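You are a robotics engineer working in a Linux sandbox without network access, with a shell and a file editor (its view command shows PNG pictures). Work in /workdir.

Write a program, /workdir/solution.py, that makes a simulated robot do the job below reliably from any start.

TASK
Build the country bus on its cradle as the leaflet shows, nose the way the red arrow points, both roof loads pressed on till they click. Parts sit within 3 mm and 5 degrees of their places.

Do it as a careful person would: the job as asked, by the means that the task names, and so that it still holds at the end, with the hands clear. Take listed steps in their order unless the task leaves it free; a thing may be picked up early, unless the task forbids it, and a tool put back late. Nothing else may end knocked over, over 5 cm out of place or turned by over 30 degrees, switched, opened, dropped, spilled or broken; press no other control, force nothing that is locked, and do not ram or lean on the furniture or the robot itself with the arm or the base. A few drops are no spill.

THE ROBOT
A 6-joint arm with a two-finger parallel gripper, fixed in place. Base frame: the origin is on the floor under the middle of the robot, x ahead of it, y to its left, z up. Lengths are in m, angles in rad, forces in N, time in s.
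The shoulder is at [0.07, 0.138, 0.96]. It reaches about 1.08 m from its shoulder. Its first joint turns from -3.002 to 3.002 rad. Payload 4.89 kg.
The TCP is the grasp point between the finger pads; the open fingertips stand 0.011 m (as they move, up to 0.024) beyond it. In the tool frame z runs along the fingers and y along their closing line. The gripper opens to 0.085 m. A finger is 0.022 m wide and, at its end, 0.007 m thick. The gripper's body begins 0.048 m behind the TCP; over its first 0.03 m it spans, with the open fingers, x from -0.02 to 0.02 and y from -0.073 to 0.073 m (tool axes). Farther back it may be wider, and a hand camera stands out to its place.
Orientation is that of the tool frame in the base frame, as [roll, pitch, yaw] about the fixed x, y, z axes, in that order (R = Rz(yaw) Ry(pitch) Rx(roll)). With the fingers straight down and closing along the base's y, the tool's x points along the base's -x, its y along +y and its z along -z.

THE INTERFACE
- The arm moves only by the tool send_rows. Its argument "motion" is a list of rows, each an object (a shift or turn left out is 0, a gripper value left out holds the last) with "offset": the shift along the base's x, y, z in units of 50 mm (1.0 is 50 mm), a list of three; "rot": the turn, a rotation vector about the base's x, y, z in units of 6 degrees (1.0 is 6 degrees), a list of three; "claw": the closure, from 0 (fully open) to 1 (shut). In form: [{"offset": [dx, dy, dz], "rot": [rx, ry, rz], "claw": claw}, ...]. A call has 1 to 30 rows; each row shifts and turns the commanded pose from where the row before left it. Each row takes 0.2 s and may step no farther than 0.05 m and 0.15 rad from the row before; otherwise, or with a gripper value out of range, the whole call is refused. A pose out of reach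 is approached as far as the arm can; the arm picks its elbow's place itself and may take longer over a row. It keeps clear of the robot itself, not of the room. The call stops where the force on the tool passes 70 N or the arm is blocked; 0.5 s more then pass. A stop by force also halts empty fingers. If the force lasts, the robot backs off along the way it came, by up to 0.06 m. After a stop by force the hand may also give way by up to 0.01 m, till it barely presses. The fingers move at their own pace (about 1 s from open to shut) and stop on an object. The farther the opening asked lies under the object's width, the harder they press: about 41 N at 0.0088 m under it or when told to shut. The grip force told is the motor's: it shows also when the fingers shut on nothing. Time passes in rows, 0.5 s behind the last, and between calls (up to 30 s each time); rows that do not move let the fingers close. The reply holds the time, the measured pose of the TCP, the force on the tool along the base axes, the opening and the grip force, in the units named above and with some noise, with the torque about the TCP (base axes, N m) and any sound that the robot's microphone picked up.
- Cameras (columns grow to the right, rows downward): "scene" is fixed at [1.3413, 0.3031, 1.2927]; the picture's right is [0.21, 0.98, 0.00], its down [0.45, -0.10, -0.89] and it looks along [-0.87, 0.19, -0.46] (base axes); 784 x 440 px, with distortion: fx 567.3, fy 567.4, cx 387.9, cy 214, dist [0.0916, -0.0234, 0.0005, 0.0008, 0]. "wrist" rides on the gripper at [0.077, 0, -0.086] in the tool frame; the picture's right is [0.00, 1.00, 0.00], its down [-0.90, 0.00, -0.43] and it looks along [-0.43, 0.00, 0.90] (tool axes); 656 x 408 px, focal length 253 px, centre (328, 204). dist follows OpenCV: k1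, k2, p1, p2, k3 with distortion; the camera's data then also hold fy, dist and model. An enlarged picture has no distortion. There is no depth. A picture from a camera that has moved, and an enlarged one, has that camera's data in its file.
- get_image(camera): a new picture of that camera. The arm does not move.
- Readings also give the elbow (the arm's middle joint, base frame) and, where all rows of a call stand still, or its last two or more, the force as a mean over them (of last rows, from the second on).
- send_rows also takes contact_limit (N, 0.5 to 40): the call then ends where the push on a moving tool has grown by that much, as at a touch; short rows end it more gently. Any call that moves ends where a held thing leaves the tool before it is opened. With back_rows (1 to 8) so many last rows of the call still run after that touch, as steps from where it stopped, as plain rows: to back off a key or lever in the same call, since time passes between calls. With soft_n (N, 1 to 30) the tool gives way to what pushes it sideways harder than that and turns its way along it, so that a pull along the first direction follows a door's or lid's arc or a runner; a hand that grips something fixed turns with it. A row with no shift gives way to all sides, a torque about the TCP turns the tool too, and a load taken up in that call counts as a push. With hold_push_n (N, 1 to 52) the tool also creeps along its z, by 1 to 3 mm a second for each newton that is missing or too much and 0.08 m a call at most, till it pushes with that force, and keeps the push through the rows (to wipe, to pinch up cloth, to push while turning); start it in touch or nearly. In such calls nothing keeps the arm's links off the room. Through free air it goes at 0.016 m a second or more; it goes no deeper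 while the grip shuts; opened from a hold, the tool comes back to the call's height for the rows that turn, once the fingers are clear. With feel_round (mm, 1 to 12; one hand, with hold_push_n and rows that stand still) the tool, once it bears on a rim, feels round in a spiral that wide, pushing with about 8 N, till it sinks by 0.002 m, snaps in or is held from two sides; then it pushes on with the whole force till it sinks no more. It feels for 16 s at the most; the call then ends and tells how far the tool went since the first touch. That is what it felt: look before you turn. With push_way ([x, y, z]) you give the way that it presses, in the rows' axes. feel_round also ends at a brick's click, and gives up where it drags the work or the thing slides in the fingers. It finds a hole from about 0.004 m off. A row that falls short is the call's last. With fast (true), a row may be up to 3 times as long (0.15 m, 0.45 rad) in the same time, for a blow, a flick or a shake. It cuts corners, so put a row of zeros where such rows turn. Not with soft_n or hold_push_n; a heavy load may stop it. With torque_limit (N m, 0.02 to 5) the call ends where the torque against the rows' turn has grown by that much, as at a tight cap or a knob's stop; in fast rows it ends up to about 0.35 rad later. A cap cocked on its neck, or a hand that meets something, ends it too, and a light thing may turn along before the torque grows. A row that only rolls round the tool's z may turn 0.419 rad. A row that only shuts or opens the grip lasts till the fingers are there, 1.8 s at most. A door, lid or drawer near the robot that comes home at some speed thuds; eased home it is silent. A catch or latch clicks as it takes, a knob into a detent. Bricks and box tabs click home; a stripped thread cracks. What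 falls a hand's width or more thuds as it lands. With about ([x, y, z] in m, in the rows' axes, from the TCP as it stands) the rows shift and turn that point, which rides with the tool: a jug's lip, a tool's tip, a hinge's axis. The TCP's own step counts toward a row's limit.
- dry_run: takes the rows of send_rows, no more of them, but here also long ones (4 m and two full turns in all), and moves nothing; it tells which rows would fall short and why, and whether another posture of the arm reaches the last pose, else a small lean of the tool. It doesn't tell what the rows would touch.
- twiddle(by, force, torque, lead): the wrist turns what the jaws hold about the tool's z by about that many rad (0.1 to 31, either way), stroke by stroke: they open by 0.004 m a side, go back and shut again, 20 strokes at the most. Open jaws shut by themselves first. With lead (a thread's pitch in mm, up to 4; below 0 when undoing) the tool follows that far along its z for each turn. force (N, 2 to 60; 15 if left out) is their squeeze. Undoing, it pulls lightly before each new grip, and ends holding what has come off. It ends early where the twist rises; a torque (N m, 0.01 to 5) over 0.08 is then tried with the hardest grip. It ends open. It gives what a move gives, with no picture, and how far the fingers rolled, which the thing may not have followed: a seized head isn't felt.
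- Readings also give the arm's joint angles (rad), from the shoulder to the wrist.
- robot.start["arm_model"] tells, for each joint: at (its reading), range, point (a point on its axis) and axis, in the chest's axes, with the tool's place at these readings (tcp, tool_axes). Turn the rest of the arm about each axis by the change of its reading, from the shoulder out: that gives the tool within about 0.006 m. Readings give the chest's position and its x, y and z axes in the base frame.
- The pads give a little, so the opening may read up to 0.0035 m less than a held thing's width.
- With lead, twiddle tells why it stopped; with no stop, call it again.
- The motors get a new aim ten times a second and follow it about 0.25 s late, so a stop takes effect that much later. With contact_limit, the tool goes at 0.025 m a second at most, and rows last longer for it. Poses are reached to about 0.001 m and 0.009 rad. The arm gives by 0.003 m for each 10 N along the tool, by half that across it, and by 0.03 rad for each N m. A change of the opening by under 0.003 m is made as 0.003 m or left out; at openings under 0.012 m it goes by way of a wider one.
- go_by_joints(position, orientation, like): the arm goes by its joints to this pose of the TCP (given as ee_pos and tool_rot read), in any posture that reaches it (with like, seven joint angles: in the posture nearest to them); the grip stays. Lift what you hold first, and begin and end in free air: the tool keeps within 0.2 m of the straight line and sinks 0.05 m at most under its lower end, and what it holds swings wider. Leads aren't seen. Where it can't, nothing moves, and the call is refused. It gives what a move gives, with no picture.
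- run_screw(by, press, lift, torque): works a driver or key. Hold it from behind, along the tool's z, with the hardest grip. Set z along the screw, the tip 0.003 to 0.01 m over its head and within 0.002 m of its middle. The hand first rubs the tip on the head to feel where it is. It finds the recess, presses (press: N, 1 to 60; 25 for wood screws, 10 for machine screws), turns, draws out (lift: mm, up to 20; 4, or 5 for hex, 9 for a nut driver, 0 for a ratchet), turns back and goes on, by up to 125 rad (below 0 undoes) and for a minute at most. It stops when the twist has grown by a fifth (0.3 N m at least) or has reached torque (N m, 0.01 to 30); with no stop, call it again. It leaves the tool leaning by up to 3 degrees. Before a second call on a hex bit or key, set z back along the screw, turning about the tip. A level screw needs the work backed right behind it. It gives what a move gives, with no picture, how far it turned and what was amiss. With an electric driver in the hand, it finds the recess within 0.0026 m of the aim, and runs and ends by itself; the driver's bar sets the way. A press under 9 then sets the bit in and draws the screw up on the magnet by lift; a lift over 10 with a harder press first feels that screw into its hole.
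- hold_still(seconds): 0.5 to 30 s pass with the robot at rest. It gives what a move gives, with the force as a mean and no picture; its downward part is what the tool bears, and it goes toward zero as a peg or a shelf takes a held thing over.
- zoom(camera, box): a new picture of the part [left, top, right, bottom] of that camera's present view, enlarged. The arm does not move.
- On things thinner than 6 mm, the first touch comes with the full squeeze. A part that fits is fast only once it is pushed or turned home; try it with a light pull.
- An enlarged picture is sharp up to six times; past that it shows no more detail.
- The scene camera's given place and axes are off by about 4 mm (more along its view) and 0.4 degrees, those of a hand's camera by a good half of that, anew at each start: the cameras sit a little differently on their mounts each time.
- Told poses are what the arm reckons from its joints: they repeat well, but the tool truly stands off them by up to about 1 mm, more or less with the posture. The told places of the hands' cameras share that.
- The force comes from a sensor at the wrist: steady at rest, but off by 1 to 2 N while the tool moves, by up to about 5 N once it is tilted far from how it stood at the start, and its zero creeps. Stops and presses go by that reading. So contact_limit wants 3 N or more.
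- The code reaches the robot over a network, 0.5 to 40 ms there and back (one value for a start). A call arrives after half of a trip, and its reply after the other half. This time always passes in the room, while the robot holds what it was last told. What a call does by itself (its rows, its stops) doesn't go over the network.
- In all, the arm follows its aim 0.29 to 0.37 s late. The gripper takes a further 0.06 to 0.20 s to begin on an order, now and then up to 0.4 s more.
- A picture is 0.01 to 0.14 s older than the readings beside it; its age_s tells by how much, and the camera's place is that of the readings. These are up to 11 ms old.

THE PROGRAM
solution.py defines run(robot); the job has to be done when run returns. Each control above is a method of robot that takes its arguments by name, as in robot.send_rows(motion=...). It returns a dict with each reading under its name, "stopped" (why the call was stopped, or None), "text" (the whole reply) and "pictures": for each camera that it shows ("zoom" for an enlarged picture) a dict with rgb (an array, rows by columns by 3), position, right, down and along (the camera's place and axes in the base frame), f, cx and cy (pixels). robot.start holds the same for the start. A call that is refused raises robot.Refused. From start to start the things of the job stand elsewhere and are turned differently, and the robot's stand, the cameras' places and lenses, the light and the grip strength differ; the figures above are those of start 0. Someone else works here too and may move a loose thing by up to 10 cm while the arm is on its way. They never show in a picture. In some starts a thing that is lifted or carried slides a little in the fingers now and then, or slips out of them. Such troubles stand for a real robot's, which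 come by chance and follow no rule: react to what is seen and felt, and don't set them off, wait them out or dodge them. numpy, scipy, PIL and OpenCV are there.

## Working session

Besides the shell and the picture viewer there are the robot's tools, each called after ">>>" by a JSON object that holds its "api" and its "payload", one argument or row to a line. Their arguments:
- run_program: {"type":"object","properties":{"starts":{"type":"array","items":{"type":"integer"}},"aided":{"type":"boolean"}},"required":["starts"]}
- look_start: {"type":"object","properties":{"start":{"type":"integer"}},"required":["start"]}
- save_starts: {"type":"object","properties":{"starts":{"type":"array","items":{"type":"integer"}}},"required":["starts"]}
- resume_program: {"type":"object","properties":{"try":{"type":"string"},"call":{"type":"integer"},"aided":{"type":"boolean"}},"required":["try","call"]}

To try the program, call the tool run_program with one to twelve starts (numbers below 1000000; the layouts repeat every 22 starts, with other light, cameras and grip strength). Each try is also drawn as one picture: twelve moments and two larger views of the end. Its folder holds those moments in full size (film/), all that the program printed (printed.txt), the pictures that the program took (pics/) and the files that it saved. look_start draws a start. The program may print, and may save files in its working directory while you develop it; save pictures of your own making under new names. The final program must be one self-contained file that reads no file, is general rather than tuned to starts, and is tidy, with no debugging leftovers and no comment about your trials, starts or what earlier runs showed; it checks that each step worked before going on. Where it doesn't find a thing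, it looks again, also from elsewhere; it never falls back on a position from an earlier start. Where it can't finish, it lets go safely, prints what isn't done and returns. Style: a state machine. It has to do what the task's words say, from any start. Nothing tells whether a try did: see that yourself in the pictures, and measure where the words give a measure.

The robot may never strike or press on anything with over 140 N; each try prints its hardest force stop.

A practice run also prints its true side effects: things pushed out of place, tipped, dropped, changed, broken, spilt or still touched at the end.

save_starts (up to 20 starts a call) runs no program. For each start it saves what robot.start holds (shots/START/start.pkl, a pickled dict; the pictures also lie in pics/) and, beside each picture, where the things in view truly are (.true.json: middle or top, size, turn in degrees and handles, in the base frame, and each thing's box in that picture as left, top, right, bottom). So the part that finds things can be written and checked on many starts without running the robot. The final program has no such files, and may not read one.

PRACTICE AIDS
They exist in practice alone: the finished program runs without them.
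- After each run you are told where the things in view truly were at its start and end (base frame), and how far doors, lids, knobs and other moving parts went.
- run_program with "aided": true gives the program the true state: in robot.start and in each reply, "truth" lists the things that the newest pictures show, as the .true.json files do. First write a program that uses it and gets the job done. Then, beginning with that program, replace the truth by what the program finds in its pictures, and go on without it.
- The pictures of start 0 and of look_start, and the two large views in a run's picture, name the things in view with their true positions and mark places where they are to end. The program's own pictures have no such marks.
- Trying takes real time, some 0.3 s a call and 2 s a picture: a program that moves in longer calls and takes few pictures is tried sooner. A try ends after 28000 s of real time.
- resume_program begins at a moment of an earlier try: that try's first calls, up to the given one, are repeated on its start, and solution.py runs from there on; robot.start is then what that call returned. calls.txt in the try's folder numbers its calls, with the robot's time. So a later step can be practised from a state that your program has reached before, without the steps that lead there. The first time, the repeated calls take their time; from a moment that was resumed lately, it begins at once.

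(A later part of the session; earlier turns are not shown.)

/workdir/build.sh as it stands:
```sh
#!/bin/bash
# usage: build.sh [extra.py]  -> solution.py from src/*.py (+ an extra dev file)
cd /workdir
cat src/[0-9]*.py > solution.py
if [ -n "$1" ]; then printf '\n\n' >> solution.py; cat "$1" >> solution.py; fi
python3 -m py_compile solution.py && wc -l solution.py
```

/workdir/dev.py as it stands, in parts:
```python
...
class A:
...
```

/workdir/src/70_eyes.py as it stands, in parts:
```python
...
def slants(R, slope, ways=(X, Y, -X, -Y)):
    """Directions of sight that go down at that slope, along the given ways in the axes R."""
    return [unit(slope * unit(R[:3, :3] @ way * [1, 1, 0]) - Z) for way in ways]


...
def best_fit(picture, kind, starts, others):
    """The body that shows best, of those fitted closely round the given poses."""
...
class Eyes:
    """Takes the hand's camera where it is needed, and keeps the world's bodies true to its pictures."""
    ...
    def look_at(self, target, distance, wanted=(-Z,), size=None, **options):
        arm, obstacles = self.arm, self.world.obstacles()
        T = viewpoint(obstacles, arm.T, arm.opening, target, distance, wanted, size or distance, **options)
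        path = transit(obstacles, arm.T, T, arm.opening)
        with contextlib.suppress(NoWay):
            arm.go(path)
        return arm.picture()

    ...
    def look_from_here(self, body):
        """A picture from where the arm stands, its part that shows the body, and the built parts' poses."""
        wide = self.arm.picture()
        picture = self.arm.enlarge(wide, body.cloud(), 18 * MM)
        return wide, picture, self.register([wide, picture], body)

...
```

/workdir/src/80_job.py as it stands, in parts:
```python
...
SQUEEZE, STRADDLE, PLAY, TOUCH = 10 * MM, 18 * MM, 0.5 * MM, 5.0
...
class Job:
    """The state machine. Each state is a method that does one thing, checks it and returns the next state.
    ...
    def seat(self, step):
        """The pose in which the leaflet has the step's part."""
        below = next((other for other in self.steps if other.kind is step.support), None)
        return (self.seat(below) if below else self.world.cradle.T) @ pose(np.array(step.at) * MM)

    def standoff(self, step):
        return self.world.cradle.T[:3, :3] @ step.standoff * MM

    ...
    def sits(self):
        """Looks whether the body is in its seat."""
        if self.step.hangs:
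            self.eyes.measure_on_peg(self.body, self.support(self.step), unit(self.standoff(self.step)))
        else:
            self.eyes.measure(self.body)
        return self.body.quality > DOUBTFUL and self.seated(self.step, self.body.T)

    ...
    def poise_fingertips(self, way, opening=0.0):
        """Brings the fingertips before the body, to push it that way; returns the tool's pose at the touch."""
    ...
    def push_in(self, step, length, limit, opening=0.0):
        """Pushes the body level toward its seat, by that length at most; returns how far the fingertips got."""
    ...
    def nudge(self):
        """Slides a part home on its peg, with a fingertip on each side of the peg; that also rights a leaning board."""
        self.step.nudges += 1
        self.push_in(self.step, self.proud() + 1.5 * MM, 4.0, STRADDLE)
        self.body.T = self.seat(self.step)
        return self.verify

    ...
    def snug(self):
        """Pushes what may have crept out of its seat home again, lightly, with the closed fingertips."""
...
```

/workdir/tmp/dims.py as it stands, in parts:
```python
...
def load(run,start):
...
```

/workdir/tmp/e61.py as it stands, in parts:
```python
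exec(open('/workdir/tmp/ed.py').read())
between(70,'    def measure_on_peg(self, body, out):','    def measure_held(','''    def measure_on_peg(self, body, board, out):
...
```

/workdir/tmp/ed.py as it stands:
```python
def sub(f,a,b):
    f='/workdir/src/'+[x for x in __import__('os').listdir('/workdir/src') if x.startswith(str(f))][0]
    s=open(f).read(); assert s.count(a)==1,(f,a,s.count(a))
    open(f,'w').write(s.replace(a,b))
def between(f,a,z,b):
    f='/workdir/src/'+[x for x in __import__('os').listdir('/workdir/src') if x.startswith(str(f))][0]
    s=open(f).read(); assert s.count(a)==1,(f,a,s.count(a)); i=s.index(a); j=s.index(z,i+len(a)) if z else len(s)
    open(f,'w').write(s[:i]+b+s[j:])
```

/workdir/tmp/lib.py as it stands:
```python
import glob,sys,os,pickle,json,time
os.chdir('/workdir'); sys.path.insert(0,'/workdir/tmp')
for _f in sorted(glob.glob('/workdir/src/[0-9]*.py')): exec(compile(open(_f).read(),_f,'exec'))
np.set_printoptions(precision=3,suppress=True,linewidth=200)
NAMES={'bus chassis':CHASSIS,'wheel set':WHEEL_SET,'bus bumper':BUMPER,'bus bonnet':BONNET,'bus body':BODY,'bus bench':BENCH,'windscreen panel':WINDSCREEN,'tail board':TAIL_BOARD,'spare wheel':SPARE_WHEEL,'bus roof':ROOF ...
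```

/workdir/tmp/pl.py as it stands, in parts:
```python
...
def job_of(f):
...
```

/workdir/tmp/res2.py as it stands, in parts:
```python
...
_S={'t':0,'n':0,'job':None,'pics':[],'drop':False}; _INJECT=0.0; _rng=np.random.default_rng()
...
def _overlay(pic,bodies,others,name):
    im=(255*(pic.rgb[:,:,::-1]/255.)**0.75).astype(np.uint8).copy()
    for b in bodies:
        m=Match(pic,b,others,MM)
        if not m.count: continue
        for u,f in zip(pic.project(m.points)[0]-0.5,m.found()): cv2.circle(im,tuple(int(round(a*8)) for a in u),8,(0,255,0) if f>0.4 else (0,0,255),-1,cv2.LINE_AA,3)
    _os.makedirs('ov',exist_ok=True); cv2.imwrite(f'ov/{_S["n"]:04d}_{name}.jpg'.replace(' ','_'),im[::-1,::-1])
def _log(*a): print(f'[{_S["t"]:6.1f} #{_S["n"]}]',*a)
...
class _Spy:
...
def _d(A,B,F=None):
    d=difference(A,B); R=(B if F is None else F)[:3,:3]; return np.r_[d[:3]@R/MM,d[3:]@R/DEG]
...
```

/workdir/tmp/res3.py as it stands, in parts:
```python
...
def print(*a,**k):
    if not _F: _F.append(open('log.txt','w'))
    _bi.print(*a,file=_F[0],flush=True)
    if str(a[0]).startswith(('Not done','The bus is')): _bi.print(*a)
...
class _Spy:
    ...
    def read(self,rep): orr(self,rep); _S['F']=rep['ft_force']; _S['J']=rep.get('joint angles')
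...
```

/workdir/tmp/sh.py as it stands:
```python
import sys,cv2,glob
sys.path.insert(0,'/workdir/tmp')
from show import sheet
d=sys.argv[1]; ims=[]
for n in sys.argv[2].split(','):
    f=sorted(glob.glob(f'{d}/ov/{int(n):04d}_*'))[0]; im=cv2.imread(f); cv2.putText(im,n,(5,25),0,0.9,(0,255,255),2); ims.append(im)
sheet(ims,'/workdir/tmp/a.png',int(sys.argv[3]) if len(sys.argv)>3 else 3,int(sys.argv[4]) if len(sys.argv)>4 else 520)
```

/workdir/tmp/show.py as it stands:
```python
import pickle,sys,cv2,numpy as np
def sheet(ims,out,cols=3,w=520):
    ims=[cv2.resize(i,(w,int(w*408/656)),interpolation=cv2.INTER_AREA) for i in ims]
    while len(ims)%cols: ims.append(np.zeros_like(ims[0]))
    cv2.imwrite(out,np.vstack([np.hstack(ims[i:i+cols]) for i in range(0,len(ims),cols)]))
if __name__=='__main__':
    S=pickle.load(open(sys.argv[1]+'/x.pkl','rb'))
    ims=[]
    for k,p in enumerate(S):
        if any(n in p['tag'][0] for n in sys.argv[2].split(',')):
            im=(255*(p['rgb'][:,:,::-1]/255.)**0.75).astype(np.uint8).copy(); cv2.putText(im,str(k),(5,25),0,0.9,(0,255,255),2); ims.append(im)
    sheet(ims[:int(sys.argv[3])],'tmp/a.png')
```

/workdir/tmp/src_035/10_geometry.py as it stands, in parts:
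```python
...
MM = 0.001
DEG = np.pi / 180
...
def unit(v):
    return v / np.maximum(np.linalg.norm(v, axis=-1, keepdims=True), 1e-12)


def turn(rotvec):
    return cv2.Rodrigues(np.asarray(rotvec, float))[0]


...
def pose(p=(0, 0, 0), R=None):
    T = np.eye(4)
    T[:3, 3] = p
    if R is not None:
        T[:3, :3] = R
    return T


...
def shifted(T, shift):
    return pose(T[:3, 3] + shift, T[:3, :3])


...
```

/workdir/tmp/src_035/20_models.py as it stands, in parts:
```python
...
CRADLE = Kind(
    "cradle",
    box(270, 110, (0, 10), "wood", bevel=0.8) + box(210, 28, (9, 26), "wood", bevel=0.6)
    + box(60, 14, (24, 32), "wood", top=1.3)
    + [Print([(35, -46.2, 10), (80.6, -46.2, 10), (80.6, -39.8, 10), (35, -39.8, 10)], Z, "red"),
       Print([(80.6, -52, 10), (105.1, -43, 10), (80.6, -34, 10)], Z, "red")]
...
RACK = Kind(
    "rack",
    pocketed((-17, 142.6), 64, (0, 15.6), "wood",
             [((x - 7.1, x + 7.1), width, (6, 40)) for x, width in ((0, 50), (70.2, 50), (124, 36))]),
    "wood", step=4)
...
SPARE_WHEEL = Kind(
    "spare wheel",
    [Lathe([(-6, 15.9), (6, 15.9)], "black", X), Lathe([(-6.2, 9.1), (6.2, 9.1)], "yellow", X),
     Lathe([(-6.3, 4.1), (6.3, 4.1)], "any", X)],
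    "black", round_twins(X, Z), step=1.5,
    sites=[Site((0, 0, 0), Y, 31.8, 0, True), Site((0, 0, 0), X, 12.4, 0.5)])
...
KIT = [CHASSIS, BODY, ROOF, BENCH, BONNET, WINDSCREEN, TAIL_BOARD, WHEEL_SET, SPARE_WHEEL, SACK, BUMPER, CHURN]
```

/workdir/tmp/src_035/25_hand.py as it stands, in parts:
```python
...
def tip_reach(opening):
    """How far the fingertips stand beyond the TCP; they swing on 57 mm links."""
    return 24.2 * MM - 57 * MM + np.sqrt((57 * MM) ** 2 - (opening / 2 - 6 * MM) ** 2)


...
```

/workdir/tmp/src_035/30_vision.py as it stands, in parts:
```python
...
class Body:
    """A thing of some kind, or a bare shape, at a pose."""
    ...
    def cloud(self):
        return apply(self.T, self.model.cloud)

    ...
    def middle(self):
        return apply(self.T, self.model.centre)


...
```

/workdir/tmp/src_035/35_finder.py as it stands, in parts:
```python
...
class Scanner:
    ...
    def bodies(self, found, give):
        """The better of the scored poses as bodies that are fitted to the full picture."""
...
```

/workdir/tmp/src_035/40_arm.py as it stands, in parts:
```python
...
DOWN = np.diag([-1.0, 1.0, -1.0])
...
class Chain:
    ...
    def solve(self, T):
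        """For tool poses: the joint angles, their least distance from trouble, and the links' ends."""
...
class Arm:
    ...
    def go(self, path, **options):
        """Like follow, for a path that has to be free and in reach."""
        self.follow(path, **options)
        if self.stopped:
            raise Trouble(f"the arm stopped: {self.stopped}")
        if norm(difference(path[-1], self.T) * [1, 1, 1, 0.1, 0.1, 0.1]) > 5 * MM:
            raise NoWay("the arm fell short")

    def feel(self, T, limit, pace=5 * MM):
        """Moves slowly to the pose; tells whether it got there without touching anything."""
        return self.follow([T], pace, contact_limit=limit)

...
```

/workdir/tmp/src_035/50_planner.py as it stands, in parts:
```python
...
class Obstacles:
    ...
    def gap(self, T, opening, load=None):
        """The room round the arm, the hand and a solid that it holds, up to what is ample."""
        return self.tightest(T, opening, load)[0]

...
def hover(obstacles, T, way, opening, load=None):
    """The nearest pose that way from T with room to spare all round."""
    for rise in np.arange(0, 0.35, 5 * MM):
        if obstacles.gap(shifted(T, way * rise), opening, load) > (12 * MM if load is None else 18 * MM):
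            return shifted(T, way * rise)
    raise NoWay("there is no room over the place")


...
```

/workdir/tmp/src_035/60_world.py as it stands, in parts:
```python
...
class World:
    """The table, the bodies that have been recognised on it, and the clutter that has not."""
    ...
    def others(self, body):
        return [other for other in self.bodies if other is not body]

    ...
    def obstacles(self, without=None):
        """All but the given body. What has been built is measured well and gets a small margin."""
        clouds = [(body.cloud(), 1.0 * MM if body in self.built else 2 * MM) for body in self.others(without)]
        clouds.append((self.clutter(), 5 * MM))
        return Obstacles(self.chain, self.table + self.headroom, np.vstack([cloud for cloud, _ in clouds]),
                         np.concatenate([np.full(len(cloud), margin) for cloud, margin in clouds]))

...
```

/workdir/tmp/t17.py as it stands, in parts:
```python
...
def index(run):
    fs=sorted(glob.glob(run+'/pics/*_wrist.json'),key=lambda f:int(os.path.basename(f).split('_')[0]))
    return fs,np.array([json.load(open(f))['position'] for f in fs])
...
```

```bash
cd /workdir && cat > tmp/t54.py <<'EOF'
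exec(open('/workdir/tmp/pl.py').read())
for run in sys.argv[1:]:
    f=sorted(glob.glob(f'/workdir/runs/{run}/snap/*_plan.pkl'))[-1]; j=job_of(f); w=j.world
    sp=j.steps[11]; body=next(b for b in w.bodies if b.kind is SPARE_WHEEL); way=w.cradle.T[:3,0]
    for proud in (1.4,3.2):
        body.T=shifted(j.seat(sp),-way*proud*MM); ob=w.obstacles(body); cloud=body.cloud(); point=cloud[cloud@way<(cloud@way).min()+.5*MM].mean(0); opening=STRADDLE
        corners = np.array(list(itertools.product((-1, 1), (-1, 1), [1]))) * [11 * MM, opening / 2 + 7 * MM, tip_reach(opening)]
        print(run,'proud',proud)
        for lean in (15,25,35,45,55,65):
            out=[]
            for yaw in range(0,360,90):
                R=turn(np.cross(way,Z)*lean*DEG)@turn(Z*(np.arctan2(way[1],way[0])+yaw*DEG))@DOWN
                tips=corners@R.T; T=pose(point-tips[tips@way>(tips@way).max()-3.5*MM].mean(0),R)
                ends=np.array([T,shifted(T,-15*MM*way),shifted(T,40*MM*Z-15*MM*way)])
                out.append('y%3d slack %.2f gap %s'%(yaw,ob.chain.solve(ends)[1].min(),'/'.join('%5.1f'%(ob.gap(e,opening)/MM) for e in ends)))
            print(' ',lean,' | '.join(out))
EOF
OMP_NUM_THREADS=1 python3 tmp/t54.py 040_start225 040_start221
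```

```text
040_start225 proud 1.4
  15 y  0 slack 0.62 gap   4.4/  9.5/ 16.4 | y 90 slack 0.62 gap  -7.1/  2.8/ 12.5 | y180 slack 0.62 gap   4.4/  9.5/ 16.4 | y270 slack 0.32 gap  -7.1/  2.8/ 12.5
  25 y  0 slack 0.57 gap   4.5/  8.5/ 14.4 | y 90 slack 0.57 gap  -3.6/  8.1/ 13.0 | y180 slack 0.57 gap   4.5/  8.5/ 14.4 | y270 slack 0.26 gap  -3.6/  8.1/ 13.0
  35 y  0 slack 0.48 gap   4.5/  7.4/ 13.0 | y 90 slack 0.48 gap  -3.1/  7.4/ 13.0 | y180 slack 0.48 gap   4.5/  7.4/ 13.0 | y270 slack 0.22 gap  -3.1/  7.4/ 13.0
  45 y  0 slack 0.37 gap   4.5/  7.2/ 13.0 | y 90 slack 0.37 gap  -3.4/  7.2/ 13.0 | y180 slack 0.37 gap   4.5/  7.2/ 13.0 | y270 slack 0.18 gap  -3.4/  7.2/ 13.0
  55 y  0 slack 0.24 gap   4.5/  7.5/ 13.6 | y 90 slack 0.24 gap  -3.3/  7.5/ 13.6 | y180 slack 0.24 gap   4.5/  7.5/ 13.6 | y270 slack 0.16 gap  -3.3/  7.5/ 13.6
  65 y  0 slack 0.08 gap   4.5/  8.3/ 14.0 | y 90 slack 0.08 gap  -3.6/  8.3/ 14.0 | y180 slack 0.08 gap   4.5/  8.3/ 14.0 | y270 slack 0.08 gap  -3.6/  8.3/ 14.0
040_start225 proud 3.2
  15 y  0 slack 0.62 gap   4.5/ 11.3/ 18.1 | y 90 slack 0.62 gap  -5.9/  4.0/ 14.3 | y180 slack 0.62 gap   4.5/ 11.3/ 18.1 | y270 slack 0.31 gap  -5.9/  4.0/ 14.3
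  25 y  0 slack 0.57 gap   4.5/ 10.1/ 16.0 | y 90 slack 0.57 gap  -2.0/  9.1/ 14.7 | y180 slack 0.57 gap   4.5/ 10.1/ 16.0 | y270 slack 0.26 gap  -2.0/  9.1/ 14.7
  35 y  0 slack 0.48 gap   4.5/  8.6/ 14.4 | y 90 slack 0.48 gap  -2.1/  8.6/ 14.4 | y180 slack 0.48 gap   4.5/  8.6/ 14.4 | y270 slack 0.21 gap  -2.1/  8.6/ 14.4
  45 y  0 slack 0.37 gap   4.5/  8.5/ 14.3 | y 90 slack 0.37 gap  -2.1/  8.5/ 14.3 | y180 slack 0.37 gap   4.5/  8.5/ 14.3 | y270 slack 0.18 gap  -2.1/  8.5/ 14.3
  55 y  0 slack 0.24 gap   4.5/  8.7/ 14.6 | y 90 slack 0.24 gap  -1.9/  8.7/ 14.6 | y180 slack 0.24 gap   4.5/  8.7/ 14.6 | y270 slack 0.16 gap  -1.9/  8.7/ 14.6
  65 y  0 slack 0.08 gap   4.5/ 10.0/ 15.6 | y 90 slack 0.08 gap  -2.1/ 10.0/ 15.6 | y180 slack 0.08 gap   4.5/ 10.0/ 15.6 | y270 slack 0.08 gap  -2.1/ 10.0/ 15.6
040_start221 proud 1.4
  15 y  0 slack 0.62 gap   4.4/  9.5/ 16.4 | y 90 slack 0.62 gap  -7.1/  2.8/ 12.5 | y180 slack 0.62 gap   4.4/  9.5/ 16.4 | y270 slack 0.23 gap  -7.1/  2.8/ 12.5
  25 y  0 slack 0.56 gap   4.5/  8.5/ 14.4 | y 90 slack 0.56 gap  -3.6/  8.1/ 13.0 | y180 slack 0.56 gap   4.5/  8.5/ 14.4 | y270 slack 0.17 gap  -3.6/  8.1/ 13.0
  35 y  0 slack 0.48 gap   4.5/  7.4/ 13.0 | y 90 slack 0.47 gap  -3.1/  7.4/ 13.0 | y180 slack 0.48 gap   4.5/  7.4/ 13.0 | y270 slack 0.11 gap  -3.1/  7.4/ 13.0
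  45 y  0 slack 0.36 gap   4.5/  7.2/ 13.0 | y 90 slack 0.36 gap  -3.4/  7.2/ 13.0 | y180 slack 0.36 gap   4.5/  7.2/ 13.0 | y270 slack 0.06 gap  -3.4/  7.2/ 13.0
  55 y  0 slack 0.23 gap   4.5/  7.5/ 13.6 | y 90 slack 0.23 gap  -3.3/  7.5/ 13.6 | y180 slack 0.23 gap   4.5/  7.5/ 13.6 | y270 slack 0.01 gap  -3.3/  7.5/ 13.6
  65 y  0 slack 0.07 gap   4.5/  8.3/ 14.0 | y 90 slack 0.07 gap  -3.6/  8.3/ 14.0 | y180 slack 0.07 gap   4.5/  8.3/ 14.0 | y270 slack -0.04 gap  -3.6/  8.3/ 14.0
040_start221 proud 3.2
  15 y  0 slack 0.62 gap   4.5/ 11.3/ 18.1 | y 90 slack 0.62 gap  -5.9/  4.0/ 14.3 | y180 slack 0.62 gap   4.5/ 11.3/ 18.1 | y270 slack 0.23 gap  -5.9/  4.0/ 14.3
  25 y  0 slack 0.56 gap   4.5/ 10.1/ 16.0 | y 90 slack 0.56 gap  -2.0/  9.1/ 14.7 | y180 slack 0.56 gap   4.5/ 10.1/ 16.0 | y270 slack 0.17 gap  -2.0/  9.1/ 14.7
  35 y  0 slack 0.47 gap   4.5/  8.6/ 14.4 | y 90 slack 0.47 gap  -2.1/  8.6/ 14.4 | y180 slack 0.47 gap   4.5/  8.6/ 14.4 | y270 slack 0.11 gap  -2.1/  8.6/ 14.4
  45 y  0 slack 0.36 gap   4.5/  8.5/ 14.3 | y 90 slack 0.36 gap  -2.1/  8.5/ 14.3 | y180 slack 0.36 gap   4.5/  8.5/ 14.3 | y270 slack 0.06 gap  -2.1/  8.5/ 14.3
  55 y  0 slack 0.23 gap   4.5/  8.7/ 14.6 | y 90 slack 0.23 gap  -1.9/  8.7/ 14.6 | y180 slack 0.23 gap   4.5/  8.7/ 14.6 | y270 slack 0.01 gap  -1.9/  8.7/ 14.6
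  65 y  0 slack 0.07 gap   4.5/ 10.0/ 15.6 | y 90 slack 0.07 gap  -2.1/ 10.0/ 15.6 | y180 slack 0.07 gap   4.5/ 10.0/ 15.6 | y270 slack -0.05 gap  -2.1/ 10.0/ 15.6
```

```bash
cd /workdir && cat > tmp/mkr.py <<'EOF'
# usage: mkr.py run snapfile n_built body.py -> tmp/res2.py ; body.py is run with j, w set up
import sys; A=sys.argv[1:]
open('/workdir/tmp/res2.py','w').write(open('/workdir/tmp/dev.py').read()+f'''
def run(robot):
    f='/workdir/runs/{A[0]}/snap/'; d=_pk.load(open(f+'{A[1]}_plan.pkl','rb')); r=_pk.load(open(f+'relief.pkl','rb'))
    KN={{k.name:k for k in KIT+[CRADLE,RACK]}}
    spy=_Spy(robot); spy.start=r['start']; j=Job(spy); j.arm.read(robot.start); j.arm.mount=d['mount']
    w=j.world=World(j.arm.chain); j.eyes=Eyes(j.arm,w); w.cradle=Body(CRADLE,d['bodies'][0][1])
    n={A[2]}; w.bodies=[w.cradle]
    for s in j.steps[:n]: s.body=Body(s.kind,j.seat(s)); s.clicked=True; w.bodies.append(s.body)
    w.built=list(w.bodies); left=[s.kind for s in j.steps[n:]]+[RACK]
    w.bodies+=[Body(KN[k],T) for k,T,q in d['bodies'] if KN[k] in left]
    for b in w.bodies: b.quality=.7
    w.relief=r['relief'].astype(float); w.ground=d['ground'].astype(float); w.headroom=0
    w.seats=[Body(s.kind,j.seat(s)) for s in j.steps]
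    j.step=j.steps[n-1]; j.body=j.step.body; _S['job']=j
'''+''.join('    '+l for l in open(A[3])))
EOF
cat > tmp/x1.py <<'EOF'
def peg():
    j.step=j.steps[11]; j.body=j.step.body; j.sits(); j.body.T=j.seat(j.step)
def bumper():
    s=j.steps[3]; b=s.body; out=w.cradle.T[:3,0]
    j.eyes.look_at(b.middle(),.19,slants(w.cradle.T,.8,(Y,-Y)),.03); p=j.eyes.look_from_here(b)[1]
    best=best_fit(p,b.kind,[shifted(b.T,out*l*MM) for l in (-1,.5,2,3.5,5)],w.others(b)); _log('bumper',_d(best.T,b.T),round(best.quality,2)); _overlay(p,[best]+w.others(b),w.others(b)+[best],'bumper')
peg(); bumper()
j.snug(); bumper(); peg()
EOF
python3 tmp/mkr.py 040_start225 0416 15 tmp/x1.py && ./build.sh tmp/res2.py; sed -n 430,442p runs/040_start225/calls.txt | tr '\n' ';'
```

```text
2800 solution.py
430 639.9 s send_rows;431 641.4 s send_rows;432 643.5 s send_rows;433 643.5 s get_image;434 643.5 s zoom;435 648.1 s send_rows;436 649.1 s send_rows;437 650.8 s send_rows;438 654.1 s send_rows;439 656.9 s send_rows;440 658.4 s send_rows;441 663.2 s send_rows;442 663.2 s get_image;
```

>>> {"api": "resume_program", "payload": {
  "try": "040_start225",
  "call": 434
}}

```text
start 225: the program ran to its end; ended at 675 s after 22 calls; force stops 0; side effects: none; picture: runs/041_start225/film.png
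truly, at the start (base frame, m): bus chassis middle [0.393, 0.475, 0.759], turned 3.0 degrees; wheel set middle [0.24, 0.376, 0.76], turned -177.0 degrees; wheel set middle [0.375, 0.35, 0.76], turned 141.0 degrees; bus bumper middle [0.002, 0.502, 0.747], turned 118.0 degrees; bus bonnet middle [0.158, 0.452, 0.754], turned 84.0 degrees; bus body middle [0.675, 0.41, 0.755], turned 119.0 degrees; bus bench middle [0.591, 0.693, 0.761], turned 179.0 degrees; bus bench middle [0.473, 0.392, 0.761], turned 7.0 degrees; bus bench middle [0.676, 0.702, 0.761], turned -24.0 degrees; windscreen panel middle [0.573, 0.565, 0.78], turned 0.0 degrees; tail board middle [0.395, 0.697, 0.774], turned -32.0 degrees; spare wheel middle [0.491, 0.723, 0.756], turned 177.0 degrees; bus roof middle [0.123, 0.604, 0.753], turned -103.0 degrees; toy milk churn middle [0.502, 0.328, 0.753], turned 53.0 degrees; toy coffee sack middle [0.76, 0.613, 0.757], turned -135.0 degrees; baluster middle [-0.032, 0.61, 0.765], turned 0.0 degrees
truly, at the end (base frame, m): bus chassis middle [0.38, 0.575, 0.785], turned 0.0 degrees; wheel set middle [0.312, 0.575, 0.776], turned -180.0 degrees; wheel set middle [0.465, 0.575, 0.776], turned 0.0 degrees; bus bumper middle [0.491, 0.575, 0.784], turned 0.0 degrees; bus bonnet middle [0.467, 0.575, 0.811], turned 0.0 degrees; bus body middle [0.348, 0.575, 0.812], turned 0.0 degrees; bus bench middle [0.348, 0.575, 0.827], turned 0.0 degrees; bus bench middle [0.306, 0.575, 0.827], turned -1.0 degrees; bus bench middle [0.39, 0.575, 0.827], turned 0.0 degrees; windscreen panel middle [0.428, 0.575, 0.84], turned 0.0 degrees; tail board middle [0.261, 0.575, 0.84], turned 0.0 degrees; spare wheel middle [0.257, 0.575, 0.833], turned 1.0 degrees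; bus roof middle [0.348, 0.575, 0.881], turned 0.0 degrees; toy milk churn middle [0.378, 0.575, 0.898], turned 87.0 degrees; toy coffee sack middle [0.308, 0.575, 0.897], turned 143.0 degrees; baluster middle [-0.032, 0.61, 0.765], turned 0.0 degrees
```

```bash
cd /workdir && R=runs/041_start225; cut -c1-150 $R/log.txt; python3 tmp/sh.py $R $(ls $R/ov | cut -c1-4 | sed 's/^0*//' | paste -sd,) 2 640
```

```text
[ 646.5 #4]   on peg [ 0.08  0.36 -0.32 -0.   -0.    0.76] q 0.79 cpu 0.7
[ 652.6 #8] bumper [ 1.49  0.19 -0.08 -1.36  1.24  0.51] 0.5
[ 661.5 #12]    stop: row 13: touch 4.0 F [ 1.4 -0.8  0.1] w 0.0 
[ 665.8 #14] snug spare wheel -> check_peg cpu 0.1 (False, array([-5.68, -0.19, -0.07]))
[ 669.8 #18] bumper [ 0.12  0.09 -0.55  0.57  0.01  0.27] 0.65
[ 674.5 #22]   on peg [-0.86  0.15 -0.49 -0.   -0.04  0.7 ] q 0.79 cpu 0.7
```

View /workdir/tmp/a.png

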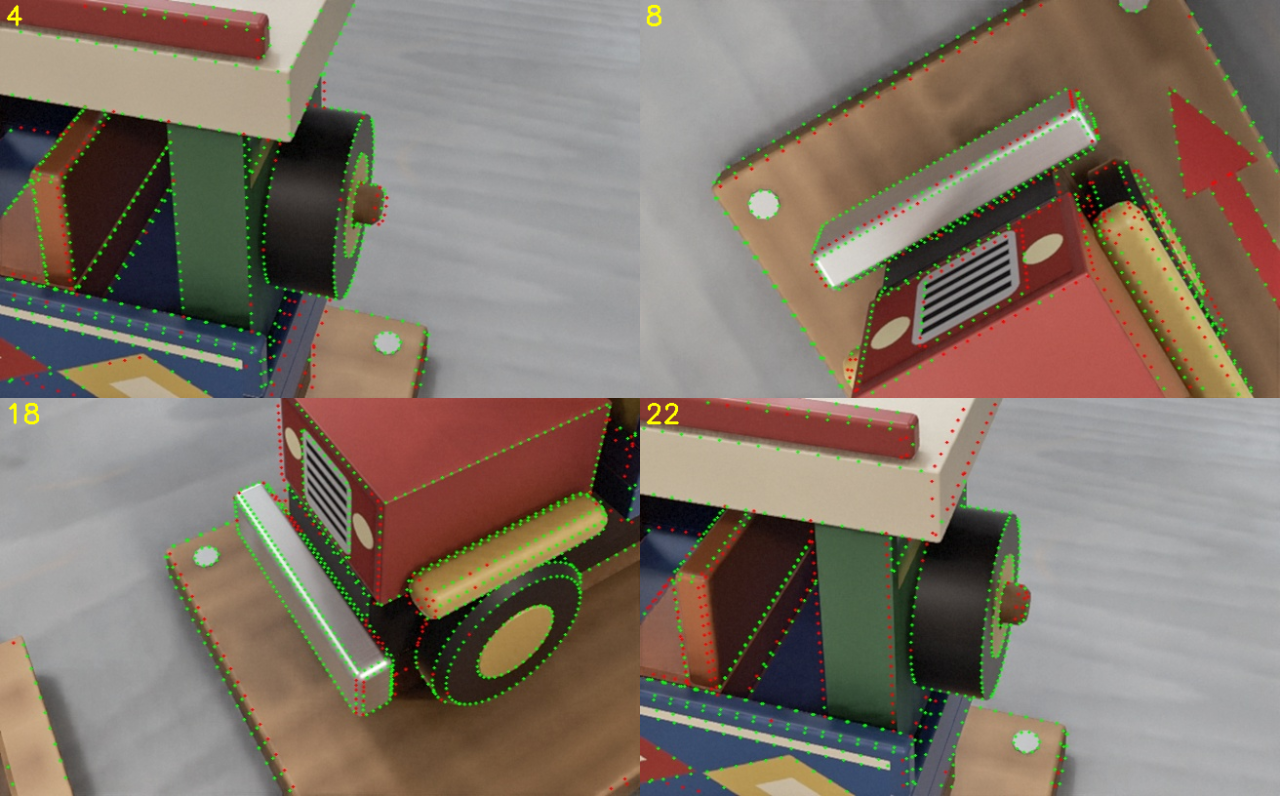

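```bash
cd /workdir && cat > tmp/e62.py <<'EOF'
exec(open('/workdir/tmp/ed.py').read())
sub(80,'''        self.step.nudges += 1
        self.push_in(self.step, self.proud() + 1.5 * MM, 4.0, STRADDLE)
        self.body.T = self.seat(self.step)
''','''        step, proud = self.step, self.proud()
        step.nudges += 1
        self.body.T = shifted(self.seat(step), proud * unit(self.standoff(step)))
        self.push_in(step, proud + 1.5 * MM, 4.0, STRADDLE)
        self.body.T = self.seat(step)
''')
EOF
python3 tmp/e62.py; cat > tmp/x1.py <<'EOF'
arm=j.arm
def peg():
    j.step=j.steps[11]; j.body=j.step.body; j.sits(); p=j.proud(); return p
def snug(pace,length):
    s=j.steps[3]; j.body=s.body; way=-unit(j.standoff(s)); tool=j.poise_fingertips(way,0.)
    if pace<MM: arm.feel(shifted(tool,-4*MM*way),4.0,2*MM)
    arm.feel(shifted(tool,length*way),4.0,pace); _log('  SNUG pace',pace,'got',round((arm.T-tool)[:3,3]@way/MM,2))
    back=shifted(tool,-15*MM*way); arm.go([back],pace=2*MM); arm.go([hover(w.obstacles(),back,Z,0.)],pace=.012)
for k in range(10):
    j.step=j.steps[11]; j.body=j.step.body
    j.body.T=j.seat(j.step); snug((1.5*MM,.4*MM)[k%2],7*MM)
    peg(); j.body.T=shifted(j.body.T,0*X); j.nudge(); peg()
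EOF
python3 tmp/mkr.py 040_start225 0416 15 tmp/x1.py && ./build.sh tmp/res2.py
```

```text
2806 solution.py
```

>>> {"api": "resume_program", "payload": {
  "try": "040_start225",
  "call": 434
}}

```text
start 225: the program ran to its end; ended at 1075 s after 205 calls; force stops 0; side effects: none; picture: runs/042_start225/film.png
truly, at the start (base frame, m): bus chassis middle [0.393, 0.475, 0.759], turned 3.0 degrees; wheel set middle [0.24, 0.376, 0.76], turned -177.0 degrees; wheel set middle [0.375, 0.35, 0.76], turned 141.0 degrees; bus bumper middle [0.002, 0.502, 0.747], turned 118.0 degrees; bus bonnet middle [0.158, 0.452, 0.754], turned 84.0 degrees; bus body middle [0.675, 0.41, 0.755], turned 119.0 degrees; bus bench middle [0.591, 0.693, 0.761], turned 179.0 degrees; bus bench middle [0.473, 0.392, 0.761], turned 7.0 degrees; bus bench middle [0.676, 0.702, 0.761], turned -24.0 degrees; windscreen panel middle [0.573, 0.565, 0.78], turned 0.0 degrees; tail board middle [0.395, 0.697, 0.774], turned -32.0 degrees; spare wheel middle [0.491, 0.723, 0.756], turned 177.0 degrees; bus roof middle [0.123, 0.604, 0.753], turned -103.0 degrees; toy milk churn middle [0.502, 0.328, 0.753], turned 53.0 degrees; toy coffee sack middle [0.76, 0.613, 0.757], turned -135.0 degrees; baluster middle [-0.032, 0.61, 0.765], turned 0.0 degrees
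truly, at the end (base frame, m): bus chassis middle [0.38, 0.575, 0.785], turned 0.0 degrees; wheel set middle [0.312, 0.576, 0.776], turned -180.0 degrees; wheel set middle [0.465, 0.575, 0.776], turned 0.0 degrees; bus bumper middle [0.491, 0.576, 0.784], turned 0.0 degrees; bus bonnet middle [0.467, 0.575, 0.811], turned 0.0 degrees; bus body middle [0.349, 0.575, 0.812], turned 0.0 degrees; bus bench middle [0.349, 0.576, 0.827], turned 0.0 degrees; bus bench middle [0.307, 0.575, 0.827], turned 0.0 degrees; bus bench middle [0.391, 0.575, 0.827], turned 0.0 degrees; windscreen panel middle [0.428, 0.575, 0.84], turned 0.0 degrees; tail board middle [0.262, 0.575, 0.84], turned 0.0 degrees; spare wheel middle [0.259, 0.575, 0.833], turned 0.0 degrees; bus roof middle [0.349, 0.575, 0.881], turned 0.0 degrees; toy milk churn middle [0.379, 0.576, 0.898], turned 87.0 degrees; toy coffee sack middle [0.309, 0.575, 0.897], turned 144.0 degrees; baluster middle [-0.032, 0.61, 0.765], turned 0.0 degrees
```

```bash
cd /workdir && R=runs/042_start225; cut -c1-130 $R/log.txt
```

```text
[ 653.9 #4]    stop: row 15: touch 4.0 F [ 0.2 -0.6 -0.4] w 0.0 
[ 653.9 #4]   SNUG pace 0.0015 got 0.63
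[ 662.8 #10]   on peg [-0.74  0.5  -0.3  -0.   -0.08  0.72] q 0.78 cpu 0.8
[ 679.4 #16] nudge spare wheel -> verify cpu 0.1 (True, array([-0.72, -0.01, -0.46]))
[ 683.9 #20]   on peg [ 0.68 -0.79 -0.44  0.   -0.19  0.19] q 0.87 cpu 0.7
[ 697.8 #25]    stop: row 14: touch 4.0 F [ 1.  -0.1  0.1] w 0.0 
[ 697.8 #25]   SNUG pace 0.0004 got -0.97
[ 706.9 #31]   on peg [ 0.5  -0.83 -0.52  0.    0.17  0.59] q 0.88 cpu 0.7
[ 723.8 #37] nudge spare wheel -> verify cpu 0.1 (True, array([-0.02, -0.11, -0.86]))
[ 728.3 #41]   on peg [ 0.69 -0.79 -0.53  0.   -0.26 -0.25] q 0.87 cpu 0.7
[ 740.2 #45]    stop: row 14: touch 4.0 F [ 1.  -1.6  1.6] w 0.0 
[ 740.2 #45]   SNUG pace 0.0015 got 1.23
[ 749.5 #51]   on peg [ 0.53 -0.87 -0.45  0.    0.05  0.35] q 0.88 cpu 0.7
[ 765.8 #57] nudge spare wheel -> verify cpu 0.1 (True, array([ 0.08, -0.01, -0.36]))
[ 770.3 #61]   on peg [ 0.69 -0.84 -0.51  0.    0.12  0.27] q 0.88 cpu 0.6
[ 783.9 #66]    stop: row 13: touch 4.0 F [ 0.7 -0.8  0.8] w 0.0 
[ 783.9 #66]   SNUG pace 0.0004 got 0.43
[ 793.0 #72]   on peg [ 0.66 -0.81 -0.45  0.    0.17  0.31] q 0.88 cpu 0.7
[ 809.1 #78] nudge spare wheel -> verify cpu 0.1 (True, array([ 0.08, -0.31, -0.06]))
[ 813.7 #82]   on peg [ 0.61 -0.79 -0.59  0.    0.32  0.39] q 0.90 cpu 0.6
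[ 825.3 #86]    stop: row 14: touch 4.0 F [ 1.  -0.5  1.8] w 0.0 
[ 825.3 #86]   SNUG pace 0.0015 got 1.23
[ 834.6 #92]   on peg [ 0.65 -0.85 -0.39  0.    0.    0.11] q 0.87 cpu 0.7
[ 851.0 #98] nudge spare wheel -> verify cpu 0.1 (True, array([-0.12, -0.21, -0.56]))
[ 855.5 #102]   on peg [ 0.6  -0.82 -0.39  0.    0.24  0.56] q 0.87 cpu 0.6
[ 870.7 #107]    stop: row 20: touch 4.0 F [ 1.1 -0.7 -0.2] w 0.0 
[ 870.7 #107]   SNUG pace 0.0004 got 1.73
[ 880.0 #113]   on peg [ 0.63 -0.84 -0.38  0.    0.11  0.26] q 0.87 cpu 0.7
[ 896.2 #119] nudge spare wheel -> verify cpu 0.1 (True, array([1.08, 0.39, 0.34]))
[ 900.7 #123]   on peg [ 0.57 -0.7  -0.44  0.    0.35  0.69] q 0.88 cpu 0.6
[ 912.4 #127]    stop: row 14: touch 4.0 F [ 1.1 -0.2  0.9] w 0.0 
[ 912.4 #127]   SNUG pace 0.0015 got 1.23
[ 921.6 #133]   on peg [ 0.78 -0.82 -0.41  0.   -0.31  0.16] q 0.87 cpu 0.6
[ 937.8 #139] nudge spare wheel -> verify cpu 0.1 (True, array([ 0.58, -0.01,  0.44]))
[ 942.4 #143]   on peg [ 0.8  -0.84 -0.45  0.   -0.11 -0.18] q 0.87 cpu 0.6
[ 957.5 #148]    stop: row 19: touch 4.0 F [ 1.2 -0.5  1.3] w 0.0 
[ 957.5 #148]   SNUG pace 0.0004 got 0.83
[ 966.6 #154]   on peg [ 0.34 -0.66 -0.45  0.    0.32  0.65] q 0.89 cpu 0.6
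[ 983.1 #160] nudge spare wheel -> verify cpu 0.1 (True, array([-0.12, -0.41, -1.36]))
[ 987.7 #164]   on peg [ 0.63 -0.64 -0.48  0.    0.41  0.55] q 0.89 cpu 0.6
[ 999.5 #168]    stop: row 15: touch 4.0 F [ 1.1 -0.2  0.1] w 0.0 
[ 999.5 #168]   SNUG pace 0.0015 got 1.63
[1008.8 #174]   on peg [ 0.77 -0.6  -0.46  0.   -0.25 -0.3 ] q 0.86 cpu 0.7
[1025.2 #180] nudge spare wheel -> verify cpu 0.1 (True, array([-0.32, -0.71, -0.66]))
[1029.8 #184]   on peg [ 0.59 -0.69 -0.34  0.   -0.01  0.37] q 0.85 cpu 0.6
[1044.7 #189]    stop: row 19: touch 4.0 F [ 0.6 -0.5  1.5] w 0.0 
[1044.7 #189]   SNUG pace 0.0004 got 1.23
[1054.0 #195]   on peg [ 0.65 -0.58 -0.45  0.   -0.01  0.17] q 0.88 cpu 0.6
[1070.4 #201] nudge spare wheel -> verify cpu 0.1 (True, array([ 0.68, -0.11,  0.04]))
[1074.9 #205]   on peg [ 0.79 -0.58 -0.38  0.   -0.25 -0.22] q 0.87 cpu 0.6
```

```bash
cd /workdir && python3 - <<'EOF'
s=open('/workdir/tmp/x1.py').read()
s=s[:s.index('for k in range(10)')]+'snug(.4*MM,7*MM); peg()\n'
open('/workdir/tmp/x1.py','w').write(s)
EOF
python3 tmp/mkr.py 040_start225 0416 15 tmp/x1.py && ./build.sh tmp/res2.py
```

```text
2803 solution.py
```

>>> {"api": "resume_program", "payload": {
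  "try": "040_start225",
  "call": 434
}}

```text
start 225: the program ran to its end; ended at 666 s after 11 calls; force stops 0; side effects: none; picture: runs/043_start225/film.png
truly, at the start (base frame, m): bus chassis middle [0.393, 0.475, 0.759], turned 3.0 degrees; wheel set middle [0.24, 0.376, 0.76], turned -177.0 degrees; wheel set middle [0.375, 0.35, 0.76], turned 141.0 degrees; bus bumper middle [0.002, 0.502, 0.747], turned 118.0 degrees; bus bonnet middle [0.158, 0.452, 0.754], turned 84.0 degrees; bus body middle [0.675, 0.41, 0.755], turned 119.0 degrees; bus bench middle [0.591, 0.693, 0.761], turned 179.0 degrees; bus bench middle [0.473, 0.392, 0.761], turned 7.0 degrees; bus bench middle [0.676, 0.702, 0.761], turned -24.0 degrees; windscreen panel middle [0.573, 0.565, 0.78], turned 0.0 degrees; tail board middle [0.395, 0.697, 0.774], turned -32.0 degrees; spare wheel middle [0.491, 0.723, 0.756], turned 177.0 degrees; bus roof middle [0.123, 0.604, 0.753], turned -103.0 degrees; toy milk churn middle [0.502, 0.328, 0.753], turned 53.0 degrees; toy coffee sack middle [0.76, 0.613, 0.757], turned -135.0 degrees; baluster middle [-0.032, 0.61, 0.765], turned 0.0 degrees
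truly, at the end (base frame, m): bus chassis middle [0.38, 0.575, 0.785], turned 0.0 degrees; wheel set middle [0.312, 0.575, 0.776], turned -180.0 degrees; wheel set middle [0.465, 0.575, 0.776], turned 0.0 degrees; bus bumper middle [0.491, 0.575, 0.784], turned 0.0 degrees; bus bonnet middle [0.467, 0.575, 0.811], turned 0.0 degrees; bus body middle [0.349, 0.575, 0.812], turned 0.0 degrees; bus bench middle [0.348, 0.575, 0.827], turned 0.0 degrees; bus bench middle [0.306, 0.575, 0.827], turned 0.0 degrees; bus bench middle [0.391, 0.575, 0.827], turned 0.0 degrees; windscreen panel middle [0.428, 0.575, 0.84], turned 0.0 degrees; tail board middle [0.261, 0.575, 0.84], turned 0.0 degrees; spare wheel middle [0.257, 0.575, 0.833], turned 1.0 degrees; bus roof middle [0.348, 0.575, 0.881], turned 0.0 degrees; toy milk churn middle [0.378, 0.575, 0.898], turned 87.0 degrees; toy coffee sack middle [0.308, 0.575, 0.897], turned 144.0 degrees; baluster middle [-0.032, 0.61, 0.765], turned 0.0 degrees
```

>>> {"api": "resume_program", "payload": {
  "try": "040_start225",
  "call": 434
}}

```text
start 225: the program ran to its end; ended at 665 s after 11 calls; force stops 0; side effects: none; picture: runs/044_start225/film.png
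truly, at the start (base frame, m): bus chassis middle [0.393, 0.475, 0.759], turned 3.0 degrees; wheel set middle [0.24, 0.376, 0.76], turned -177.0 degrees; wheel set middle [0.375, 0.35, 0.76], turned 141.0 degrees; bus bumper middle [0.002, 0.502, 0.747], turned 118.0 degrees; bus bonnet middle [0.158, 0.452, 0.754], turned 84.0 degrees; bus body middle [0.675, 0.41, 0.755], turned 119.0 degrees; bus bench middle [0.591, 0.693, 0.761], turned 179.0 degrees; bus bench middle [0.473, 0.392, 0.761], turned 7.0 degrees; bus bench middle [0.676, 0.702, 0.761], turned -24.0 degrees; windscreen panel middle [0.573, 0.565, 0.78], turned 0.0 degrees; tail board middle [0.395, 0.697, 0.774], turned -32.0 degrees; spare wheel middle [0.491, 0.723, 0.756], turned 177.0 degrees; bus roof middle [0.123, 0.604, 0.753], turned -103.0 degrees; toy milk churn middle [0.502, 0.328, 0.753], turned 53.0 degrees; toy coffee sack middle [0.76, 0.613, 0.757], turned -135.0 degrees; baluster middle [-0.032, 0.61, 0.765], turned 0.0 degrees
truly, at the end (base frame, m): bus chassis middle [0.38, 0.575, 0.785], turned 0.0 degrees; wheel set middle [0.311, 0.575, 0.776], turned -179.0 degrees; wheel set middle [0.464, 0.575, 0.776], turned 0.0 degrees; bus bumper middle [0.491, 0.575, 0.784], turned 0.0 degrees; bus bonnet middle [0.466, 0.575, 0.811], turned 0.0 degrees; bus body middle [0.348, 0.575, 0.812], turned 0.0 degrees; bus bench middle [0.348, 0.575, 0.827], turned 0.0 degrees; bus bench middle [0.306, 0.575, 0.827], turned 0.0 degrees; bus bench middle [0.39, 0.575, 0.827], turned 0.0 degrees; windscreen panel middle [0.427, 0.575, 0.84], turned 0.0 degrees; tail board middle [0.26, 0.574, 0.84], turned 0.0 degrees; spare wheel middle [0.256, 0.574, 0.833], turned 1.0 degrees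; bus roof middle [0.348, 0.575, 0.881], turned 0.0 degrees; toy milk churn middle [0.378, 0.575, 0.898], turned 87.0 degrees; toy coffee sack middle [0.308, 0.575, 0.897], turned 144.0 degrees; baluster middle [-0.032, 0.61, 0.765], turned 0.0 degrees
```

```bash
cd /workdir && python3 tmp/mkr.py 040_start221 0452 15 tmp/x1.py && ./build.sh tmp/res2.py
```

```text
2803 solution.py
```

>>> {"api": "resume_program", "payload": {
  "try": "040_start221",
  "call": 469
}}

```text
start 221: the program ran to its end; ended at 718 s after 11 calls; force stops 0; side effects: none; picture: runs/045_start221/film.png
truly, at the start (base frame, m): bus chassis middle [0.303, 0.478, 0.759], turned -1.0 degrees; wheel set middle [0.149, 0.356, 0.76], turned -104.0 degrees; wheel set middle [0.28, 0.364, 0.76], turned 161.0 degrees; bus bumper middle [0.176, 0.702, 0.747], turned 26.0 degrees; bus bonnet middle [0.009, 0.388, 0.754], turned -132.0 degrees; bus body middle [0.64, 0.714, 0.755], turned -179.0 degrees; bus bench middle [0.496, 0.677, 0.761], turned 59.0 degrees; bus bench middle [0.453, 0.402, 0.761], turned -137.0 degrees; bus bench middle [0.366, 0.392, 0.761], turned 24.0 degrees; windscreen panel middle [0.523, 0.565, 0.78], turned 0.0 degrees; tail board middle [0.661, 0.351, 0.774], turned 128.0 degrees; spare wheel middle [0.595, 0.472, 0.755], turned 176.0 degrees; bus roof middle [0.037, 0.62, 0.753], turned -91.0 degrees; toy milk churn middle [0.377, 0.714, 0.753], turned -157.0 degrees; toy coffee sack middle [0.575, 0.402, 0.757], turned -78.0 degrees; baluster middle [-0.082, 0.61, 0.765], turned 0.0 degrees
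truly, at the end (base frame, m): bus chassis middle [0.33, 0.575, 0.785], turned 0.0 degrees; wheel set middle [0.415, 0.575, 0.776], turned 0.0 degrees; wheel set middle [0.262, 0.575, 0.776], turned 0.0 degrees; bus bumper middle [0.442, 0.574, 0.784], turned 0.0 degrees; bus bonnet middle [0.418, 0.575, 0.811], turned 0.0 degrees; bus body middle [0.3, 0.575, 0.812], turned 0.0 degrees; bus bench middle [0.3, 0.575, 0.827], turned 0.0 degrees; bus bench middle [0.342, 0.575, 0.827], turned 0.0 degrees; bus bench middle [0.259, 0.576, 0.827], turned 0.0 degrees; windscreen panel middle [0.379, 0.575, 0.84], turned 0.0 degrees; tail board middle [0.213, 0.575, 0.84], turned 0.0 degrees; spare wheel middle [0.209, 0.575, 0.833], turned 0.0 degrees; bus roof middle [0.3, 0.575, 0.881], turned -1.0 degrees; toy milk churn middle [0.33, 0.574, 0.898], turned -90.0 degrees; toy coffee sack middle [0.26, 0.575, 0.897], turned -147.0 degrees; baluster middle [-0.082, 0.61, 0.765], turned 0.0 degrees
```

>>> {"api": "resume_program", "payload": {
  "try": "040_start221",
  "call": 469
}}

```text
start 221: the program ran to its end; ended at 719 s after 11 calls; force stops 0; side effects: none; picture: runs/046_start221/film.png
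truly, at the start (base frame, m): bus chassis middle [0.303, 0.478, 0.759], turned -1.0 degrees; wheel set middle [0.149, 0.356, 0.76], turned -104.0 degrees; wheel set middle [0.28, 0.364, 0.76], turned 161.0 degrees; bus bumper middle [0.176, 0.702, 0.747], turned 26.0 degrees; bus bonnet middle [0.009, 0.388, 0.754], turned -132.0 degrees; bus body middle [0.64, 0.714, 0.755], turned -179.0 degrees; bus bench middle [0.496, 0.677, 0.761], turned 59.0 degrees; bus bench middle [0.453, 0.402, 0.761], turned -137.0 degrees; bus bench middle [0.366, 0.392, 0.761], turned 24.0 degrees; windscreen panel middle [0.523, 0.565, 0.78], turned 0.0 degrees; tail board middle [0.661, 0.351, 0.774], turned 128.0 degrees; spare wheel middle [0.595, 0.472, 0.755], turned 176.0 degrees; bus roof middle [0.037, 0.62, 0.753], turned -91.0 degrees; toy milk churn middle [0.377, 0.714, 0.753], turned -157.0 degrees; toy coffee sack middle [0.575, 0.402, 0.757], turned -78.0 degrees; baluster middle [-0.082, 0.61, 0.765], turned 0.0 degrees
truly, at the end (base frame, m): bus chassis middle [0.33, 0.575, 0.785], turned 0.0 degrees; wheel set middle [0.415, 0.575, 0.776], turned 0.0 degrees; wheel set middle [0.262, 0.575, 0.776], turned 0.0 degrees; bus bumper middle [0.442, 0.574, 0.784], turned 0.0 degrees; bus bonnet middle [0.418, 0.575, 0.811], turned 0.0 degrees; bus body middle [0.3, 0.575, 0.812], turned 0.0 degrees; bus bench middle [0.3, 0.575, 0.827], turned 0.0 degrees; bus bench middle [0.342, 0.575, 0.827], turned 0.0 degrees; bus bench middle [0.259, 0.576, 0.827], turned 0.0 degrees; windscreen panel middle [0.379, 0.575, 0.84], turned 0.0 degrees; tail board middle [0.213, 0.575, 0.84], turned 0.0 degrees; spare wheel middle [0.209, 0.575, 0.833], turned 0.0 degrees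; bus roof middle [0.3, 0.575, 0.881], turned -1.0 degrees; toy milk churn middle [0.33, 0.574, 0.898], turned -90.0 degrees; toy coffee sack middle [0.26, 0.575, 0.897], turned -147.0 degrees; baluster middle [-0.082, 0.61, 0.765], turned 0.0 degrees
```

```bash
cd /workdir && for R in runs/04[3-6]_*; do echo $R; cut -c1-130 $R/log.txt; done
```

```text
runs/043_start225
[ 657.3 #5]    stop: row 19: touch 4.0 F [ 0.4 -0.6 -0.2] w 0.0 
[ 657.3 #5]   SNUG pace 0.0004 got 0.93
[ 666.2 #11]   on peg [-0.72  0.13 -0.49 -0.   -0.05  0.75] q 0.77 cpu 0.7
runs/044_start225
[ 656.2 #5]    stop: row 14: touch 4.0 F [ 0.2 -0.4  0.1] w 0.0 
[ 656.2 #5]   SNUG pace 0.0004 got -0.27
[ 665.1 #11]   on peg [-1.43  0.03 -0.38 -0.   -0.1   0.77] q 0.77 cpu 0.7
runs/045_start221
[ 709.3 #5]    stop: row 14: touch 4.0 F [-0.7  0.1  1.5] w 0.0 
[ 709.3 #5]   SNUG pace 0.0004 got 0.09
[ 718.3 #11]   on peg [ 0.88  0.74 -0.7  -0.   -0.03 -0.22] q 0.79 cpu 0.8
runs/046_start221
[ 709.4 #5]    stop: row 14: touch 4.0 F [-0.4 -0.5  1.6] w 0.0 
[ 709.4 #5]   SNUG pace 0.0004 got 0.09
[ 718.6 #11]   on peg [ 0.82  0.74 -0.69 -0.   -0.01 -0.23] q 0.75 cpu 0.8
```

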